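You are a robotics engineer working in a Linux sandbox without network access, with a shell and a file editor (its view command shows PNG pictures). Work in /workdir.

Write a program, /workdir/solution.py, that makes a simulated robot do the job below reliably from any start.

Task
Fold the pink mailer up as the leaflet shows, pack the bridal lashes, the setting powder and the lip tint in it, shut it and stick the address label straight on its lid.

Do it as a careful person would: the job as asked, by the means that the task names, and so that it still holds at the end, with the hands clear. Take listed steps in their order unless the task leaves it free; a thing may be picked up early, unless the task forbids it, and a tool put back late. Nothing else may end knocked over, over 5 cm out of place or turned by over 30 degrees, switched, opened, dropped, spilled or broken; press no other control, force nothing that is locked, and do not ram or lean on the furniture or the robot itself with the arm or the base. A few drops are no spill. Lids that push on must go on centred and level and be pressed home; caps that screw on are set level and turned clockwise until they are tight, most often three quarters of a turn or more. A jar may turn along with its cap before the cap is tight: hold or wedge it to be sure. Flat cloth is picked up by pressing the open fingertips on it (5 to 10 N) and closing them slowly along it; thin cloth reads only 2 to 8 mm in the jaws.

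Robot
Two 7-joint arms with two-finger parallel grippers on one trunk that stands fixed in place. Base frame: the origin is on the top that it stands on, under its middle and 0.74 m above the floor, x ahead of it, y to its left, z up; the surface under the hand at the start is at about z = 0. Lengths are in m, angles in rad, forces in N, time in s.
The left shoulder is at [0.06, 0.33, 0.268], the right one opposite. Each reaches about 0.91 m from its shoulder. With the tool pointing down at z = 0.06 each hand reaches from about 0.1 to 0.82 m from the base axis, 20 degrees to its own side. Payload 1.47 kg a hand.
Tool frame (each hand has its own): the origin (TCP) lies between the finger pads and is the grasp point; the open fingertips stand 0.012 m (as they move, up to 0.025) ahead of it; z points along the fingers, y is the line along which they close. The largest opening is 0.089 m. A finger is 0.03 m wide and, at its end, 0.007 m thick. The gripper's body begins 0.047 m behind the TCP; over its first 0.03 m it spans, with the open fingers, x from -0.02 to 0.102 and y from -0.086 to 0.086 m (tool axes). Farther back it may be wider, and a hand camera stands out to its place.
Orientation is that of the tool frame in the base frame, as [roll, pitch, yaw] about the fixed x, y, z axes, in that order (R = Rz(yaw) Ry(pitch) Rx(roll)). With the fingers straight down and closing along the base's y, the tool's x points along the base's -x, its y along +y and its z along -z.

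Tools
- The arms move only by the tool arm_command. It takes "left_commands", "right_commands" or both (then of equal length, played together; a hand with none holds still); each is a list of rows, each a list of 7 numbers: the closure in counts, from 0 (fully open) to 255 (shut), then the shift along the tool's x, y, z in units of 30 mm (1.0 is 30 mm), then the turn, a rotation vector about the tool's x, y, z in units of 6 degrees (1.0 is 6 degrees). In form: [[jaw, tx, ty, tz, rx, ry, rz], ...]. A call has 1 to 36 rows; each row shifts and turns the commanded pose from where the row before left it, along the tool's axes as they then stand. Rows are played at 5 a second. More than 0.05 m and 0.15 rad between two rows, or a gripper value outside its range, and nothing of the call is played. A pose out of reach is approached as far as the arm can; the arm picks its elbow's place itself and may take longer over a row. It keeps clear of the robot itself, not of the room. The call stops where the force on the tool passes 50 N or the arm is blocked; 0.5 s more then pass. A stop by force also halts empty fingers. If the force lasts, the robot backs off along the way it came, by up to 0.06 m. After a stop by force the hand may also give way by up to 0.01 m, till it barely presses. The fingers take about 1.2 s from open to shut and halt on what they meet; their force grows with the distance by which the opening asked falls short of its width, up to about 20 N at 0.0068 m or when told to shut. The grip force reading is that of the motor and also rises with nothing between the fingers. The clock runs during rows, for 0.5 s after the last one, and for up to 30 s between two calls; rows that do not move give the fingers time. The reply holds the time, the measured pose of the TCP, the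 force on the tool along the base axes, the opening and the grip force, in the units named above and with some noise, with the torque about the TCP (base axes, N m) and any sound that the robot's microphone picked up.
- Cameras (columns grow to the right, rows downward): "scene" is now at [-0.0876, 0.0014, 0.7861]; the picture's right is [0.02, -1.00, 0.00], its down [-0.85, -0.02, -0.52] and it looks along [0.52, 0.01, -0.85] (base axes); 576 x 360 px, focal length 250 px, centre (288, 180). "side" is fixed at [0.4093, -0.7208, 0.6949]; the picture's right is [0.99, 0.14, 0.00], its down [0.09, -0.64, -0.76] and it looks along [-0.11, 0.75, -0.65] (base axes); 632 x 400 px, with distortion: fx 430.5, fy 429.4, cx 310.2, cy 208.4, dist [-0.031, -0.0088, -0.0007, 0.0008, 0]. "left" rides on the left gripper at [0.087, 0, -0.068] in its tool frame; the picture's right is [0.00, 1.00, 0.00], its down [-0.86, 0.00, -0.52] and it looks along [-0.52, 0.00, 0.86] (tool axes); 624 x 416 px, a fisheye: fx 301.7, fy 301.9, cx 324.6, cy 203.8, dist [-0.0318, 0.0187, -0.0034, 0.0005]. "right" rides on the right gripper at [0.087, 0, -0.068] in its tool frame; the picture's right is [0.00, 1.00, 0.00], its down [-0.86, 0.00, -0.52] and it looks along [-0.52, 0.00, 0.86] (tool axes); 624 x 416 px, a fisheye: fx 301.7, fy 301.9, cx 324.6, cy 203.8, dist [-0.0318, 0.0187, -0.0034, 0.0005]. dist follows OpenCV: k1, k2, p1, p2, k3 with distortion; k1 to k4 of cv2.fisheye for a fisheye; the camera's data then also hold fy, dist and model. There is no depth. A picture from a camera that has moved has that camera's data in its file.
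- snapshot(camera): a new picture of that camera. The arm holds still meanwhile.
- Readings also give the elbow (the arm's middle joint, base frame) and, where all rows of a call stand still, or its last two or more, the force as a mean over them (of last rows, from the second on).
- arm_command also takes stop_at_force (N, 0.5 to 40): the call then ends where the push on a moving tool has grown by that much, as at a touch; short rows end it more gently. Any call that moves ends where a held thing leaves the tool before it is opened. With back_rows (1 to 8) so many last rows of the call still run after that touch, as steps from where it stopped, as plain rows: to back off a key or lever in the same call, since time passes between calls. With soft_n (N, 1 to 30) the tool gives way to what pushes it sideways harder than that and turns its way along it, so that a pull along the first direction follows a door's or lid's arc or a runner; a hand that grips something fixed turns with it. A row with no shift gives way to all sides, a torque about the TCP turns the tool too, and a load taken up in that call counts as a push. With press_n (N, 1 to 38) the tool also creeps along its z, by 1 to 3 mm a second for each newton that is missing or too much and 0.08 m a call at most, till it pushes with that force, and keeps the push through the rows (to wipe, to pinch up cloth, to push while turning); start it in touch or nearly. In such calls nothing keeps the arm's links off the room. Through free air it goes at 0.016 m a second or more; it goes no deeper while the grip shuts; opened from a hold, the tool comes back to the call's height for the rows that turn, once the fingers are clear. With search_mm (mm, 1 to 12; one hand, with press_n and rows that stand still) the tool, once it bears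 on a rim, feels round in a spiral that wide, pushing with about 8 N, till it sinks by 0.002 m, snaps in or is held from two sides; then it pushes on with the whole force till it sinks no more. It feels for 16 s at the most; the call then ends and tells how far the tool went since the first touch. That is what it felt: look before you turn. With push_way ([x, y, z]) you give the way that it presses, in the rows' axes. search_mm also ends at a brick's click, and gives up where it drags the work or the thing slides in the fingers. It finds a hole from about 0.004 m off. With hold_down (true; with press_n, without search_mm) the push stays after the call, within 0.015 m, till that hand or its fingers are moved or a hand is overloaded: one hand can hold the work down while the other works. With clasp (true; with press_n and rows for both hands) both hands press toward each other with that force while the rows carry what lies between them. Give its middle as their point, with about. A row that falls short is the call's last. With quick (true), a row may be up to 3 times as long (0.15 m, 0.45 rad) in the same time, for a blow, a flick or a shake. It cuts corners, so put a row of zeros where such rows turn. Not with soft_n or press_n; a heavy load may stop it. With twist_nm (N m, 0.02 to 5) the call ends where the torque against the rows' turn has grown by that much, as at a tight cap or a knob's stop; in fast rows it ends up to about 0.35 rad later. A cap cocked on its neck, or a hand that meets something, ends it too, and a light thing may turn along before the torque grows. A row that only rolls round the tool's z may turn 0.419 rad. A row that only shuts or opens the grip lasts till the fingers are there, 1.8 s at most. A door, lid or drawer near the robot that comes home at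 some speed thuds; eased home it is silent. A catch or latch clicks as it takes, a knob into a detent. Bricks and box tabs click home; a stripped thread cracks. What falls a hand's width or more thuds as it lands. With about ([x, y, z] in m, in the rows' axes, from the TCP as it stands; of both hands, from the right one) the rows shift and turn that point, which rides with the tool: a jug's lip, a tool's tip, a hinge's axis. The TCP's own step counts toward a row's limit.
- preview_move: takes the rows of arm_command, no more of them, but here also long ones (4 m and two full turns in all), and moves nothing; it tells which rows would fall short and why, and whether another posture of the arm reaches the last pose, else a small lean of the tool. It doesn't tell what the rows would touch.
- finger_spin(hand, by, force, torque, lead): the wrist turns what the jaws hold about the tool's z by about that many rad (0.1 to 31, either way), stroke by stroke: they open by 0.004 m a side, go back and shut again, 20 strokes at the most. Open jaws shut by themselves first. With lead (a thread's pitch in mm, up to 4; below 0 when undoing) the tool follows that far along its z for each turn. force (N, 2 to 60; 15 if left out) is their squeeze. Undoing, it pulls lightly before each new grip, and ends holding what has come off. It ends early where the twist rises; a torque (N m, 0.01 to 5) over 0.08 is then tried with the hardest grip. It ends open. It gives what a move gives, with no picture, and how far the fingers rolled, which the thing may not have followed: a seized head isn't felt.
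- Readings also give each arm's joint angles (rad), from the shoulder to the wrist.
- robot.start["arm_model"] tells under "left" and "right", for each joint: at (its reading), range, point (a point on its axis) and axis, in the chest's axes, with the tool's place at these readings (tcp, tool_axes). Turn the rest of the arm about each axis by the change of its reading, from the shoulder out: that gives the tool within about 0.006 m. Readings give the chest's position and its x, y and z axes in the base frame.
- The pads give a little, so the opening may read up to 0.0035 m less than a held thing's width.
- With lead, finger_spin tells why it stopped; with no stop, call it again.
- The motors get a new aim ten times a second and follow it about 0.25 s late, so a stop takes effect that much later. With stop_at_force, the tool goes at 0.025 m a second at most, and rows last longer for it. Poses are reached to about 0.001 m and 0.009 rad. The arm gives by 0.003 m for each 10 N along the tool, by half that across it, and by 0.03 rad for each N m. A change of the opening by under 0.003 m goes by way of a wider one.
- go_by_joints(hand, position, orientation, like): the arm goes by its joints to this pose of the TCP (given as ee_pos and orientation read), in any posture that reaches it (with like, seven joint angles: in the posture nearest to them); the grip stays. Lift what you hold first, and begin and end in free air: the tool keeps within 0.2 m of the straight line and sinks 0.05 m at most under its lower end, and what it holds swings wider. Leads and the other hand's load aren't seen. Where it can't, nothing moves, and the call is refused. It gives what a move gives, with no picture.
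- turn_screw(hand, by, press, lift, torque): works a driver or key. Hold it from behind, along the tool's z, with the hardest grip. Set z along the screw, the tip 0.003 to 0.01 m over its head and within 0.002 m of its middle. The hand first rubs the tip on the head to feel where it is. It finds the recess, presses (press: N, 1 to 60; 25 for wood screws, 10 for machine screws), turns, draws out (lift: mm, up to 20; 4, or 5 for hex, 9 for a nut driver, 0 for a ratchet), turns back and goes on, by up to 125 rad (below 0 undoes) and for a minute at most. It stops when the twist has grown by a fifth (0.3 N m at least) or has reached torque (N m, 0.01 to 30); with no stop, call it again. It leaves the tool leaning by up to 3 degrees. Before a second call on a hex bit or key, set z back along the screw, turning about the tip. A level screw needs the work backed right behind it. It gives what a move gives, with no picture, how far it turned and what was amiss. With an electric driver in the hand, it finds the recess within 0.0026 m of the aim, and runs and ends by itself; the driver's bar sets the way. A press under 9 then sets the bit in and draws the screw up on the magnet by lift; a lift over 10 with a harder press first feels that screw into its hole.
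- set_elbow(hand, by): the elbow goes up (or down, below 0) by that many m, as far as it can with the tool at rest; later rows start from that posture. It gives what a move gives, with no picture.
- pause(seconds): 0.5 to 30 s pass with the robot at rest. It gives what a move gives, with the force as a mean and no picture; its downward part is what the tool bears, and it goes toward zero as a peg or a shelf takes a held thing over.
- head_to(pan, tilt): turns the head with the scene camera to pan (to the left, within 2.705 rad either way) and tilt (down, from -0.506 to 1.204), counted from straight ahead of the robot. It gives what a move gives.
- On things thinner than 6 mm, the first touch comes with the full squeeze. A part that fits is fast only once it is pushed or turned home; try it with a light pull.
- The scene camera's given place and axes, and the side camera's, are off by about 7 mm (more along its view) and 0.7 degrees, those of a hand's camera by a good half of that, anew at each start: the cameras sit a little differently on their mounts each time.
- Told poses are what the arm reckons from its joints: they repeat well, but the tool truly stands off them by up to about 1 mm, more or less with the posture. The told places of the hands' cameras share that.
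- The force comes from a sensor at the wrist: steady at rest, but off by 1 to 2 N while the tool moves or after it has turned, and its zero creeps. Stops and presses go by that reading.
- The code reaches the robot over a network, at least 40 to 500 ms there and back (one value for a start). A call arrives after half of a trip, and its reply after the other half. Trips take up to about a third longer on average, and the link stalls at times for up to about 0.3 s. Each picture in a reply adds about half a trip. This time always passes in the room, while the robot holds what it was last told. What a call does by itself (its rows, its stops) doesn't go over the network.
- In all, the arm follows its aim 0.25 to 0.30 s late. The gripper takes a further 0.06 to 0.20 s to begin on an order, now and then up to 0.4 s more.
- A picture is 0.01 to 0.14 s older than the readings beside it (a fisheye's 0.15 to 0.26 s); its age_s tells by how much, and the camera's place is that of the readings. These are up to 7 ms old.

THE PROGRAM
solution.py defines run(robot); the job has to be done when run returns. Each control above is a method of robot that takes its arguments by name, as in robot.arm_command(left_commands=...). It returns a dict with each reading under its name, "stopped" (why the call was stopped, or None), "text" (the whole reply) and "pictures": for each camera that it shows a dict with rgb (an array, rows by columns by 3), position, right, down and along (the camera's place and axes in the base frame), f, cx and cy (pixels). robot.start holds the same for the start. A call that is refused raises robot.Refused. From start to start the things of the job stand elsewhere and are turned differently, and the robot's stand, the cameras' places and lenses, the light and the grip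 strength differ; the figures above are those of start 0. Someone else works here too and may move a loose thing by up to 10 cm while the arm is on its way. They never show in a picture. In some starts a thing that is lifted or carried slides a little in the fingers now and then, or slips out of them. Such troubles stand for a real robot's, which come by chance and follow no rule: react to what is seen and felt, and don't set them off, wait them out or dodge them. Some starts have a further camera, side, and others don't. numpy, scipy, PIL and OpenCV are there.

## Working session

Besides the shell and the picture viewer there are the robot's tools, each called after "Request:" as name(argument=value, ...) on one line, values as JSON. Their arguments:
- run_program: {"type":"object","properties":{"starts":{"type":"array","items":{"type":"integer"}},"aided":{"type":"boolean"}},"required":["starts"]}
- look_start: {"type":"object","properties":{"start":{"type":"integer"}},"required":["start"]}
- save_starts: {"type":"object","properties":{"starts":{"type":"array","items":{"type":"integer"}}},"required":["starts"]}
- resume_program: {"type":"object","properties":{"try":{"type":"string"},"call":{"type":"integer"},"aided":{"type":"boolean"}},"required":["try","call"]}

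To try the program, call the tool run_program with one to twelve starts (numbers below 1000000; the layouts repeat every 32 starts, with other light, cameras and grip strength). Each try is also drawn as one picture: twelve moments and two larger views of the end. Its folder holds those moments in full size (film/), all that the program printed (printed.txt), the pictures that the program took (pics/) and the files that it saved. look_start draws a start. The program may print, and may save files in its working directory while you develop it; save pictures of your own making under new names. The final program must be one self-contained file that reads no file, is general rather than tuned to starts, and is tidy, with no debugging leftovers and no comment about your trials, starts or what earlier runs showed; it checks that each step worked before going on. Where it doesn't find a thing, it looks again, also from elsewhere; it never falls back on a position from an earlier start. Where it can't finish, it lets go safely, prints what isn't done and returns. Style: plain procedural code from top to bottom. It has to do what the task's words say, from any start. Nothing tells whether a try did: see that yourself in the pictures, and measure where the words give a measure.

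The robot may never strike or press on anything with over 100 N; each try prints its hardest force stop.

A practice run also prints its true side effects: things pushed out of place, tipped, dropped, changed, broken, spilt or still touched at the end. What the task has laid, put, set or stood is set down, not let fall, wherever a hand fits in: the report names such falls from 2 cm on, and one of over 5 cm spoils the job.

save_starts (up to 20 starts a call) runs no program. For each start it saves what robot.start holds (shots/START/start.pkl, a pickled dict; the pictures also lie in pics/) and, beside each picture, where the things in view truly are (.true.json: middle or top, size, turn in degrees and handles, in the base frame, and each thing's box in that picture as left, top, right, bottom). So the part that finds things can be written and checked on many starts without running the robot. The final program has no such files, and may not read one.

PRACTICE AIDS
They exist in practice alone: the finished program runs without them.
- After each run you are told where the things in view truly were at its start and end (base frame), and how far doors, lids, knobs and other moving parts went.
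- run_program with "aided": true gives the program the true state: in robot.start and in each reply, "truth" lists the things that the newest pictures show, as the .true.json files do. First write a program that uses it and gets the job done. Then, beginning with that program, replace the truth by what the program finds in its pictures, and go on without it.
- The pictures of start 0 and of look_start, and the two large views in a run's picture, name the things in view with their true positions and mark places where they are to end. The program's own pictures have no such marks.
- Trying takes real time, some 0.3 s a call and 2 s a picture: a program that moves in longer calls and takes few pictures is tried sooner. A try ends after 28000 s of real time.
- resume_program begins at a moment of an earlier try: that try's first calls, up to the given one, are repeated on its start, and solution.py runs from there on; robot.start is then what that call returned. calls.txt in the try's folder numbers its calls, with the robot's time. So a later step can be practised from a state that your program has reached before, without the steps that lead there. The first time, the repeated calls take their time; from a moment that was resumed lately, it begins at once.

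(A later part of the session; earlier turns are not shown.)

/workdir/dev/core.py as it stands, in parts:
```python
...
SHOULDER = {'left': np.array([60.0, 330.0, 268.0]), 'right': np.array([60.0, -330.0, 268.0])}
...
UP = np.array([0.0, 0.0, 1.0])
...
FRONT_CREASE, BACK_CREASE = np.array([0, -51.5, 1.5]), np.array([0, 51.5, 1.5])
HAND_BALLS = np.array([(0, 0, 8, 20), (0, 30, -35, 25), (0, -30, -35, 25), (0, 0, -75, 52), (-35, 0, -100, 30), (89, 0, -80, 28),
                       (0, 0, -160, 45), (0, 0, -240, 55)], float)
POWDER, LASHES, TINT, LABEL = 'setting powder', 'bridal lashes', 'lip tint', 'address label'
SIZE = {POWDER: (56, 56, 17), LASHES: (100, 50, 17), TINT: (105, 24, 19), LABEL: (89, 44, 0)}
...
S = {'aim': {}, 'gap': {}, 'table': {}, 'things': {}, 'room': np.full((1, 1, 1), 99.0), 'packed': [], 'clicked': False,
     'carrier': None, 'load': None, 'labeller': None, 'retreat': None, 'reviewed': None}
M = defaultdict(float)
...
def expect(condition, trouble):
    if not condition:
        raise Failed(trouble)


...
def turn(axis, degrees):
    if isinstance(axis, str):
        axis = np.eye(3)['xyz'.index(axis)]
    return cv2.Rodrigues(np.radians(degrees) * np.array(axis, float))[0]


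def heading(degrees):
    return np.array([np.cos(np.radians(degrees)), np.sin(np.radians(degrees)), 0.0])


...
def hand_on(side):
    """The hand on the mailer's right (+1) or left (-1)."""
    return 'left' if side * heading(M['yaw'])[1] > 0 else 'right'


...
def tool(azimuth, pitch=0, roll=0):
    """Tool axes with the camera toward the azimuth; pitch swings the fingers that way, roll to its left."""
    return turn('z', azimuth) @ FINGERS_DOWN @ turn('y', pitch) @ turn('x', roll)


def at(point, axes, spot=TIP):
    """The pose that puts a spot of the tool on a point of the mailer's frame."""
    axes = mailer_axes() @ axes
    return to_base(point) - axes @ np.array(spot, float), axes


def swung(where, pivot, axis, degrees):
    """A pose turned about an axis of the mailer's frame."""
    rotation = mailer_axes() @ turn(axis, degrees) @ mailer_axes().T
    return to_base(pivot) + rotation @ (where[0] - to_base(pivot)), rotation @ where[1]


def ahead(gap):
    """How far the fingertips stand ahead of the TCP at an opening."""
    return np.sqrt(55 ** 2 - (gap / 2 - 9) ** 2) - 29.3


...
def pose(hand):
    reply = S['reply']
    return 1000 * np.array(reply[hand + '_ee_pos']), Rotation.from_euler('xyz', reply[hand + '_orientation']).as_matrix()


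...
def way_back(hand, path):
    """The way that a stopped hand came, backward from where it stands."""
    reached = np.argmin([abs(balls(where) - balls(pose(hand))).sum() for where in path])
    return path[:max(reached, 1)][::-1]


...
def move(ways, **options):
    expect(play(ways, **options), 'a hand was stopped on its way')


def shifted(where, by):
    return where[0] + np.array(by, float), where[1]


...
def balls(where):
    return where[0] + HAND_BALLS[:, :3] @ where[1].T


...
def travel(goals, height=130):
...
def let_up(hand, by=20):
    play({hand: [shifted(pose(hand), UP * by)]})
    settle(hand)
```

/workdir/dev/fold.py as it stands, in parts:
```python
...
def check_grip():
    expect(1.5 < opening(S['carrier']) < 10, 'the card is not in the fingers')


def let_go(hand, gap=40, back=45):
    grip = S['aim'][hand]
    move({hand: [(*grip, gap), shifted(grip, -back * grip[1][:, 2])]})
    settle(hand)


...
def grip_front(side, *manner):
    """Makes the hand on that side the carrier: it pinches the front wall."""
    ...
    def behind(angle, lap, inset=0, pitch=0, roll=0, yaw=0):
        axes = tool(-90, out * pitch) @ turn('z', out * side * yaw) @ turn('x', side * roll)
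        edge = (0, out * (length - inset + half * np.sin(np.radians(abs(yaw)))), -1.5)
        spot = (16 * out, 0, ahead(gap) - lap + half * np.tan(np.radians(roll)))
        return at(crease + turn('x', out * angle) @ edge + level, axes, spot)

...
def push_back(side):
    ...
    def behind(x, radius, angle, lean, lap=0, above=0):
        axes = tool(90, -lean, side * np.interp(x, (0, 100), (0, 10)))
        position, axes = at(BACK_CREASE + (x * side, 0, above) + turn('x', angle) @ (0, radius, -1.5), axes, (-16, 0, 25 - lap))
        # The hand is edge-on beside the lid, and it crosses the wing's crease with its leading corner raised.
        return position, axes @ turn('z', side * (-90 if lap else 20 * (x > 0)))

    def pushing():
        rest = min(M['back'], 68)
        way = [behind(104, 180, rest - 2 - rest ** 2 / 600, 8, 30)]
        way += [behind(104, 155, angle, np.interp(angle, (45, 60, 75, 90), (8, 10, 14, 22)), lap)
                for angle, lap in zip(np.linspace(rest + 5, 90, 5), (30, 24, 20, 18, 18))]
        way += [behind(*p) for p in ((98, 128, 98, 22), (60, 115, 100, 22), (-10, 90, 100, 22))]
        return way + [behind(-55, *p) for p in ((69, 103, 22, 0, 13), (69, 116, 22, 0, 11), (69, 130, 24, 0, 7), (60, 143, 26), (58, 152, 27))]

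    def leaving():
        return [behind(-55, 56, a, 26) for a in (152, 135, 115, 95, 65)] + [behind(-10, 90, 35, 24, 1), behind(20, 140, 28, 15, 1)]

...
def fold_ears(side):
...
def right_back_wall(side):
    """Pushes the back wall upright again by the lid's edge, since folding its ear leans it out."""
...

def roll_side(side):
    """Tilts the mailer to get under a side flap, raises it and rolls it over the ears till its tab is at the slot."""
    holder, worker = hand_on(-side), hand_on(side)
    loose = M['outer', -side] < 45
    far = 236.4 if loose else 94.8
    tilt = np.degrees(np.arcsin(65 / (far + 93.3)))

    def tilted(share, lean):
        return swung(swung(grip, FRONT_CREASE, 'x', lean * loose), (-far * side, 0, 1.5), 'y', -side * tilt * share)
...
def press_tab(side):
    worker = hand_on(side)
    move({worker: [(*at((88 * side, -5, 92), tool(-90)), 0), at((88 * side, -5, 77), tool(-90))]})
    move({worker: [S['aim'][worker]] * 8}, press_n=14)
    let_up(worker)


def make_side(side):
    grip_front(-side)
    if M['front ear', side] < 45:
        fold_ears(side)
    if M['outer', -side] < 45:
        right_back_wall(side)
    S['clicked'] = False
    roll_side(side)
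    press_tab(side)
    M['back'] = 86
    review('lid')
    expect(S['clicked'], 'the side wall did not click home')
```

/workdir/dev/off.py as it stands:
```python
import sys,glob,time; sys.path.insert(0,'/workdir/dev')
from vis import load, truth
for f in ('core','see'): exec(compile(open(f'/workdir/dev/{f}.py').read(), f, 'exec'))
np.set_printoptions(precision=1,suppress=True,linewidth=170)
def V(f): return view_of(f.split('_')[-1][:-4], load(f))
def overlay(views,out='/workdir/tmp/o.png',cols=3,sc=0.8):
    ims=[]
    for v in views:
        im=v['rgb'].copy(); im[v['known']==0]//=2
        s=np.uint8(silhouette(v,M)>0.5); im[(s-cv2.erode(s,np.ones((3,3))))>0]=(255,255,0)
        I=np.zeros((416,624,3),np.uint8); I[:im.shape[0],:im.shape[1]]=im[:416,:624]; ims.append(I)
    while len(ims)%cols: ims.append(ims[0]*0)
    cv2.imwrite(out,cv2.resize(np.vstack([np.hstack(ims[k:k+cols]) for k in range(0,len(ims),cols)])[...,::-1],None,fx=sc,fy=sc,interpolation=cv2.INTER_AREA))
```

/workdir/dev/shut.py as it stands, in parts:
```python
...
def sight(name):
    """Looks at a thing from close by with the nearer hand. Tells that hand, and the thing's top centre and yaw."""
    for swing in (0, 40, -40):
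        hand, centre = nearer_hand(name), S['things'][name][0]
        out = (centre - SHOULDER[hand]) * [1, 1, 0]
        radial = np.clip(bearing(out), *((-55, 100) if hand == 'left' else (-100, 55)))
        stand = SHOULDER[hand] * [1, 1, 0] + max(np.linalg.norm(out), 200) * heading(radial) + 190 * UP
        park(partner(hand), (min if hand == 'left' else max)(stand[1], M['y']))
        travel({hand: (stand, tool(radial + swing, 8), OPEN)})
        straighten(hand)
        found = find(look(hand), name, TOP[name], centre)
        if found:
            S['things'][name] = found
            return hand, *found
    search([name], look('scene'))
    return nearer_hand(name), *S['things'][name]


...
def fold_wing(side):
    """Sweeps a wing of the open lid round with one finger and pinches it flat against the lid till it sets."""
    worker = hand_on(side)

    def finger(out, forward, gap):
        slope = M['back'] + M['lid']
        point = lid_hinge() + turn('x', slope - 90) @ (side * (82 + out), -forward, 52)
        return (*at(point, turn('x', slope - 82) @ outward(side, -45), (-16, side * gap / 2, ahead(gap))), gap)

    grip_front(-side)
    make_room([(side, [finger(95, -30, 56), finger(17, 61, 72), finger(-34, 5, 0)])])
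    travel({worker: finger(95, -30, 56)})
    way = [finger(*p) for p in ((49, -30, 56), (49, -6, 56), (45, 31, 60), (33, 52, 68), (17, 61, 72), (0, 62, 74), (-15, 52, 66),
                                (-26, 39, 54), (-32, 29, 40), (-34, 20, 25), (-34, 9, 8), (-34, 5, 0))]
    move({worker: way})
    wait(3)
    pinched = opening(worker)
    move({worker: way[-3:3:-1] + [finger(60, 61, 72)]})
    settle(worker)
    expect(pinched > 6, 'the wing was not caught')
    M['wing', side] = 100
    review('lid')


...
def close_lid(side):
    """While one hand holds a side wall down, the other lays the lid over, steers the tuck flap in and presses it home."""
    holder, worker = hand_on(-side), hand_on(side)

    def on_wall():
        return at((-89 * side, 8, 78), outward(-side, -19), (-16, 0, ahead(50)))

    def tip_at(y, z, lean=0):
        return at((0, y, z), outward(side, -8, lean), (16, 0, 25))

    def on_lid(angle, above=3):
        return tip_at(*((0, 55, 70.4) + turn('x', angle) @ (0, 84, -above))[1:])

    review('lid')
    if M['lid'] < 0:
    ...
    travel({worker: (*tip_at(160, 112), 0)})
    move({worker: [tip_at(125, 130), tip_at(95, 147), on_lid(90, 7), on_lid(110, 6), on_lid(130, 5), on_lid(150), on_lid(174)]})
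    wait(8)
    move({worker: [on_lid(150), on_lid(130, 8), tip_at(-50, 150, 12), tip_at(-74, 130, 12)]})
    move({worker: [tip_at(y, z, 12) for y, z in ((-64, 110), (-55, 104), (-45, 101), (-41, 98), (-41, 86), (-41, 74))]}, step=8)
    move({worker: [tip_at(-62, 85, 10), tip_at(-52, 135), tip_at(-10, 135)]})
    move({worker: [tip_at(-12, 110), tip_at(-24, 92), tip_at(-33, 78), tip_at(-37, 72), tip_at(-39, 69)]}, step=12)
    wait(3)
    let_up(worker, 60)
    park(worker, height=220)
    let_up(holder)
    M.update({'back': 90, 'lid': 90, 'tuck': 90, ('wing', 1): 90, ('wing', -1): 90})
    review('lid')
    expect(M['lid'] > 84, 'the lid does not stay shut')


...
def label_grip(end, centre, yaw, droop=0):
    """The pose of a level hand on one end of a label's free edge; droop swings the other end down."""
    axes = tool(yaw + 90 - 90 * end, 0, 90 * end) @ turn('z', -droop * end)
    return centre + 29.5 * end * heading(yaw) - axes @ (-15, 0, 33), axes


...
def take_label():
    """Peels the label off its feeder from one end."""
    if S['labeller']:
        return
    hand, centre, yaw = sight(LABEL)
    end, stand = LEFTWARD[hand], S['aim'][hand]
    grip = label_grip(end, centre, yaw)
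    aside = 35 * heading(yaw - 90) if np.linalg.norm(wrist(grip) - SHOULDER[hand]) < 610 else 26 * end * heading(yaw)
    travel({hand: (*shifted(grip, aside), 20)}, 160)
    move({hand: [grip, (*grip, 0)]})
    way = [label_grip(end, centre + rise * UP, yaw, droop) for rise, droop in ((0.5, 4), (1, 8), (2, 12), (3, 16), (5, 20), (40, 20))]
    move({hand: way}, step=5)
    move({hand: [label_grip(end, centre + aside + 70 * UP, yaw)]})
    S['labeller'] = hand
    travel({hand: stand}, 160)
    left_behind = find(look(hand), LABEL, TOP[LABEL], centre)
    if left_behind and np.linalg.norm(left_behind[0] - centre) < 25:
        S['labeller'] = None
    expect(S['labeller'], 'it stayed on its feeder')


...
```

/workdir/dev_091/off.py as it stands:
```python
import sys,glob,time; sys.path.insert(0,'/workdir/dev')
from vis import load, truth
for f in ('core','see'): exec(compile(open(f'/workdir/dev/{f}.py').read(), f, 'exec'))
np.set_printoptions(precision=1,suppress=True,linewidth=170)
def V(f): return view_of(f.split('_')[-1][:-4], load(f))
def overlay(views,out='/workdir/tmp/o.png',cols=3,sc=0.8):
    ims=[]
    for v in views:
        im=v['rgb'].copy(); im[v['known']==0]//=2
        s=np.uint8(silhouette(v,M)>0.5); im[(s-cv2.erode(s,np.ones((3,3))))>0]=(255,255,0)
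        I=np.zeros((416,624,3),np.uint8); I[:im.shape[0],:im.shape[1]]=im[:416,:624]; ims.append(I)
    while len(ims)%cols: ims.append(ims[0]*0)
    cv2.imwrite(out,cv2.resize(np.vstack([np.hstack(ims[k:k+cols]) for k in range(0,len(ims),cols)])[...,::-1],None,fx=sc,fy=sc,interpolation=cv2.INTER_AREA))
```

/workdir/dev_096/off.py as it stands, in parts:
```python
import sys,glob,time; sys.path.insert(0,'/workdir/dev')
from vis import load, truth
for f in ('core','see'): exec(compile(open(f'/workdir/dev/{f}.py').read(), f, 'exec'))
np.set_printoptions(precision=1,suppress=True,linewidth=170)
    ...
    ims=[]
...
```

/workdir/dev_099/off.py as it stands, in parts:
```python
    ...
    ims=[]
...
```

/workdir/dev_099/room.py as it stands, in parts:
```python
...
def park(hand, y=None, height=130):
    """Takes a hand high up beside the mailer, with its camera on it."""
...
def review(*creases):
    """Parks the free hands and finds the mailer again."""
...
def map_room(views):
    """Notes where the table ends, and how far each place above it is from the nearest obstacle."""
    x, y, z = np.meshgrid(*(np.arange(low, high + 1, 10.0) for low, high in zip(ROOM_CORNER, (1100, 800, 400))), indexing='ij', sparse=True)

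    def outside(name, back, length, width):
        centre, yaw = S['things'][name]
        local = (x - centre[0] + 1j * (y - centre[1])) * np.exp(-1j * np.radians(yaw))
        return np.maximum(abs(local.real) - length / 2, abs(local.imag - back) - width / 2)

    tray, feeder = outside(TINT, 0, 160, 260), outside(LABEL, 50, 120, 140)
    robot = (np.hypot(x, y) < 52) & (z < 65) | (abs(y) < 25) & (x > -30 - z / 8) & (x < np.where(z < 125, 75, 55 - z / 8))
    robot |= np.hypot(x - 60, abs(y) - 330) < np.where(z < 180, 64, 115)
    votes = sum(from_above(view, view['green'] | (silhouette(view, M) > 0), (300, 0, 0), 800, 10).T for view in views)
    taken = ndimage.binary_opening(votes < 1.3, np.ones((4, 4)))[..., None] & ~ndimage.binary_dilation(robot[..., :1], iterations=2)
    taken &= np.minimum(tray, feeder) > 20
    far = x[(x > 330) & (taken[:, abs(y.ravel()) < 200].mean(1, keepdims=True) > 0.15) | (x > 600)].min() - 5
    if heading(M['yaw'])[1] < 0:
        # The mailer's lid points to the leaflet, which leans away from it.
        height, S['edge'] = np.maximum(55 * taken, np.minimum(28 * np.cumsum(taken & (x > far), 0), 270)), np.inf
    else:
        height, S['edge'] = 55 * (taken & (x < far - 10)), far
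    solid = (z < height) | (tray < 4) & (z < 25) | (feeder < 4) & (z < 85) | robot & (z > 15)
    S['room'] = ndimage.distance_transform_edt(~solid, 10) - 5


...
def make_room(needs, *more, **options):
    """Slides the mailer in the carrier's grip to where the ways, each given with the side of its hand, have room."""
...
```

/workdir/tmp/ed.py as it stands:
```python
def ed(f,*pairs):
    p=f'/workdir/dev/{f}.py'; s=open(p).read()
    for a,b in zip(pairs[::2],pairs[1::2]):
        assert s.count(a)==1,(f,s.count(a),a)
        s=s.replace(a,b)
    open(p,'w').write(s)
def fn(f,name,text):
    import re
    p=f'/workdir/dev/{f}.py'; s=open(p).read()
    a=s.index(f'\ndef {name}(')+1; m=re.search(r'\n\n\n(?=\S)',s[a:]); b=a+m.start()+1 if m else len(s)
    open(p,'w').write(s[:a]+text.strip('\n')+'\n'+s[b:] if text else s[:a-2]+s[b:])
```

View /workdir/tmp/o.png

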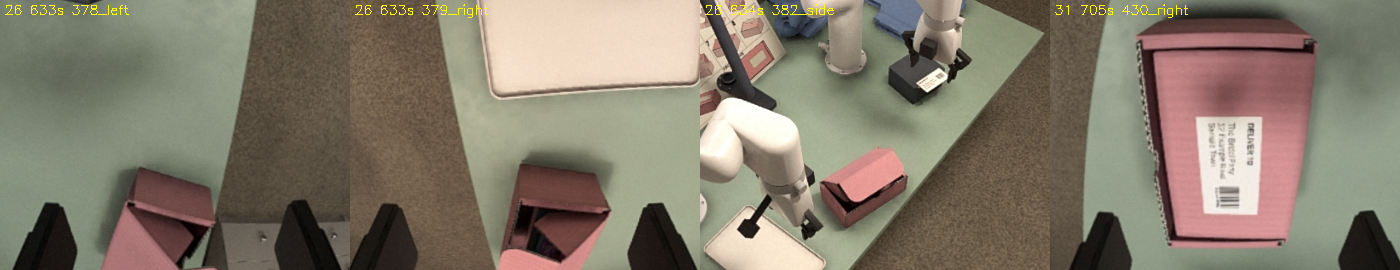

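```bash
cd /workdir && cp -r dev dev_101 && cat > tmp/e.py <<'E'
exec(open('tmp/ed.py').read())
ed('core', """HAND_BALLS = np.array([(0, 0, 8, 20), (0, 30, -35, 25), (0, -30, -35, 25), (0, 0, -75, 52), (-35, 0, -100, 30), (89, 0, -80, 28),
                       (0, 0, -160, 45), (0, 0, -240, 55)], float)
""", """# Balls that cover a hand: centre in the tool's frame, radius, and the share of the opening by which each moves aside.
HAND_BALLS = np.array([(0, 0, 8, 20, 0.4), (0, 0, 8, 20, -0.4), (0, 30, -35, 25, 0.3), (0, -30, -35, 25, -0.3), (0, 0, -75, 52, 0),
                       (-35, 0, -100, 30, 0), (89, 0, -80, 28, 0), (0, 0, -160, 45, 0), (0, 0, -240, 55, 0)])
""", """    return where[0] + HAND_BALLS[:, :3] @ where[1].T
""", """    return where[0] + (HAND_BALLS[:, :3] + HAND_BALLS[:, 4:] * (0, sum(where[2:]), 0)) @ where[1].T
""", "abs(balls(where) - balls(pose(hand)))", "abs(balls(where[:2]) - balls(pose(hand)))")
ed('room', "outside(LABEL, 50, 120, 140)", "outside(LABEL, 46, 120, 148)")
ed('shut', "max(np.linalg.norm(out), 200) * heading(radial)", "max(np.linalg.norm(out), 225) * heading(radial)",
 "tool(radial + swing, 8)", "tool(radial + swing)",
"""    grip_front(-side)
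    make_room([(side, [finger(95, -30, 56), finger(17, 61, 72), finger(-34, 5, 0)])])
    travel({worker: finger(95, -30, 56)})
    way = [finger(*p) for p in ((49, -30, 56), (49, -6, 56), (45, 31, 60), (33, 52, 68), (17, 61, 72), (0, 62, 74), (-15, 52, 66),
                                (-26, 39, 54), (-32, 29, 40), (-34, 20, 25), (-34, 9, 8), (-34, 5, 0))]
    move({worker: way})
""", """    def sweeping():
        return [finger(*p) for p in ((95, -30, 56), (49, -30, 56), (49, -6, 56), (45, 31, 60), (33, 52, 68), (17, 61, 72), (0, 62, 74),
                                     (-15, 52, 66), (-26, 39, 54), (-32, 29, 40), (-34, 20, 25), (-34, 9, 8), (-34, 5, 0))]

    grip_front(-side)
    make_room([(side, sweeping())])
    start, *way = sweeping()
    travel({worker: start})
    move({worker: way})
""", """    let_up(worker, 60)
    park(worker, height=220)
""", """    let_up(worker, 30)
    move({worker: [tip_at(72, 100), tip_at(72, 58), tip_at(62, 58), tip_at(55, 58), tip_at(55, 58), tip_at(72, 58), tip_at(72, 110)]})
    park(worker, height=220)
""", "steers the tuck flap in and presses it home.", "steers the tuck flap in, presses it home and rights the back wall.",
'''    """While one hand holds a side wall down, the other lays''', '''    """One hand holds a side wall down; the other lays''',
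"""    axes = tool(yaw + 90 - 90 * end, 0, 90 * end) @ turn('z', -droop * end)
""", """    axes = tool(yaw + 90 - 90 * end, 0, 90 * end) @ turn('z', -droop * end) @ turn('y', S['slant'])
""", """    grip = label_grip(end, centre, yaw)
    aside =""", """    # Beside the arm's own base the hand comes in at a slant.
    S['slant'] = 8 * (np.linalg.norm((centre + 130 * end * heading(yaw) - SHOULDER[hand])[:2]) < 25)
    grip = label_grip(end, centre, yaw)
    aside =""")
ed('core', "'labeller': None, ", "'labeller': None, 'slant': 0, ")
ed('fold', """        return way + [behind(-55, *p) for p in ((69, 103, 22, 0, 13), (69, 116, 22, 0, 11), (69, 130, 24, 0, 7), (60, 143, 26), (58, 152, 27))]
""", """        way += [behind(-55, 69, *p) for p in ((103, 22, 0, 13), (116, 22, 0, 11), (130, 24, 0, 7))]
        return way + [behind(-55, lever + 2, 143, 26), behind(-55, lever, 152, 27)]
""", """    holder, worker = hand_on(-side), hand_on(side)

    def on_base(""", """    holder, worker = hand_on(-side), hand_on(side)
    # A pressing arm gives way forward, which lengthens or shortens its lever on the wall.
    lever = 62 - 2.5 * heading(M['yaw'])[1]

    def on_base(""", "behind(-55, 56, a, 26)", "behind(-55, lever - 2, a, 26)")
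fn('fold', 'roll_side', '''
def astride(side, x, z, gap, lean):
    """The pose of open fingers astride a side wall, by the place of the inner fingertip."""
    return (*at((side * x, -3, z), tool(-90, 0, -lean * side), (0, gap / 2 * side, ahead(gap))), gap)


def rolling(side):
    return [astride(side, *p) for p in ((58, 70, 40, 20), (57, 55, 40, 15), (56, 42, 40, 8), (55, 32, 40, 0), (55, 19, 40, 0))]


def raise_side(side):
    """Tilts the mailer to get under a flat side flap, raises it and bends it over the ears."""
    holder, worker = hand_on(-side), hand_on(side)
    loose = M['outer', -side] < 45
    far = 236.4 if loose else 94.8
    tilt = np.degrees(np.arcsin(65 / (far + 93.3)))

    def tilted(share, lean):
        return swung(swung(grip, FRONT_CREASE, 'x', lean * loose), (-far * side, 0, 1.5), 'y', -side * tilt * share)

    def under(share, angle, clear=0):
        x, z, _ = (far + 93.3) * heading(tilt * share) + 143 * heading(angle)
        return at((side * (x - far + clear), -5, z), tool(-90, 0, -20 * side), (0, 13 * side, -10))

    grip = S['aim'][holder]
    make_room([(side, [under(1, tilt - 4, 25), under(1, 30), under(0, 55), *rolling(side)[::2]]), (-side, [grip, tilted(1, 10)])],
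              [(88 * side, -10), (0, -15), (-far * side, 0)])
    grip = S['aim'][holder]
    travel({worker: (*shifted(under(1, tilt - 4, 25), 70 * UP), 0)})
    move({holder: [tilted(0, 10), tilted(1, 10)]})
    check_grip()
    move({worker: [under(1, tilt - 4, 25), under(1, tilt - 4, 5)]})
    steps = ((1, tilt + 4, 10), (1, 30, 10), (0.67, 37, 10), (0.33, 45, 10), (0, 55, 10), (0, 65, 5), (0, 76, 0), (0, 88, 0))
    move({worker: [under(share, angle) for share, angle, _ in steps], holder: [tilted(share, lean) for share, _, lean in steps]})
    check_grip()
    move({worker: [astride(side, *p) for p in ((90, 108, 15, 20), (78, 104, 30, 20), (66, 96, 40, 20), (59, 84, 40, 20))]})


def catch_side(side):
    """Raises a rolled side flap that has sprung back half way."""
    def catching():
        return [astride(side, *p) for p in ((125, 105, 80, 25), (115, 72, 80, 25), (75, 82, 75, 25), (45, 86, 65, 25), (50, 78, 50, 22))]

    make_room([(side, catching() + rolling(side)[::2])], [(88 * side, -10), (0, -15)])
    review(('outer', side), 'lid')
    travel({hand_on(side): catching()[0]})
    move({hand_on(side): catching()}, step=15)


def roll_side(side):
    """Rolls the raised side flap down inside till its tab is at the slot."""
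    def wedge(z, span, gap=15):
        return astride(side, 94.8 - span, z, gap, -np.degrees((gap - span) / (71 - z)))

    worker = hand_on(side)
    M.update({('outer', side): 42, ('top', side): 42, ('inner', side): 62})
    move({worker: rolling(side) + [wedge(*p) for p in ((19, 32, 32), (20, 24, 25), (22, 18, 20), (24, 12), (24, 12), (24, 12))]})
    move({worker: [wedge(*p) for p in ((26, 10), (27, 8), (27, 6), (24, 5), (18, 6), (17, 10), (18, 14))]}, step=1)
    let_go(worker, 30, 72)
''')
fn('fold', 'make_side', '''
def make_side(side):
    grip_front(-side)
    if M['front ear', side] < 45:
        fold_ears(side)
        S['clicked'] = False
    if not S['clicked']:
        if M['outer', -side] < 45:
            right_back_wall(side)
        if M['top', side]:
            catch_side(side)
        else:
            raise_side(side)
        roll_side(side)
        press_tab(side)
    expect(S['clicked'], 'the side wall did not click home')
    M.update({'back': 86, **{(name, side): 90 for name in ('outer', 'top', 'inner')}})
    review('lid')
''')
E
python3 tmp/e.py; cat > tmp/a.py <<'E'
exec(open('/workdir/dev/off.py').read())
for c,y in (((22,-465),-110),((-3,-468),-106),((56,-494),-82),((24,-496),-73)):
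    c=np.array([*c,76.]); print(np.linalg.norm((c-130*heading(y)-SHOULDER['right'])[:2]).round(),end=' ')
    for S['slant'] in (0,8,-8): print(np.linalg.norm((balls(label_grip(-1,c,y))-SHOULDER['right'])[:,:2],axis=1).round(),end=' ')
    print()
for S['slant'] in (0,8): print([balls(label_grip(e,np.zeros(3),0))[[6,8]].round() for e in (1,-1)])
E
python3 tmp/a.py; grep -h "click" runs/101_*/log.txt runs/099_*/log.txt runs/097_*/log.txt| grep "!" | sed 's/.* \([a-z_]*\):[0-9]* [a-z_]*:[0-9]* *$/\1/' | sort | uniq -c
```

```text
14.0      31 press_tab
     36 roll_sideTraceback (most recent call last):
  File "/workdir/tmp/a.py", line 4, in <module>
    for S['slant'] in (0,8,-8): print(np.linalg.norm((balls(label_grip(-1,c,y))-SHOULDER['right'])[:,:2],axis=1).round(),end=' ')
                                                            ^^^^^^^^^^
NameError: name 'label_grip' is not defined
```

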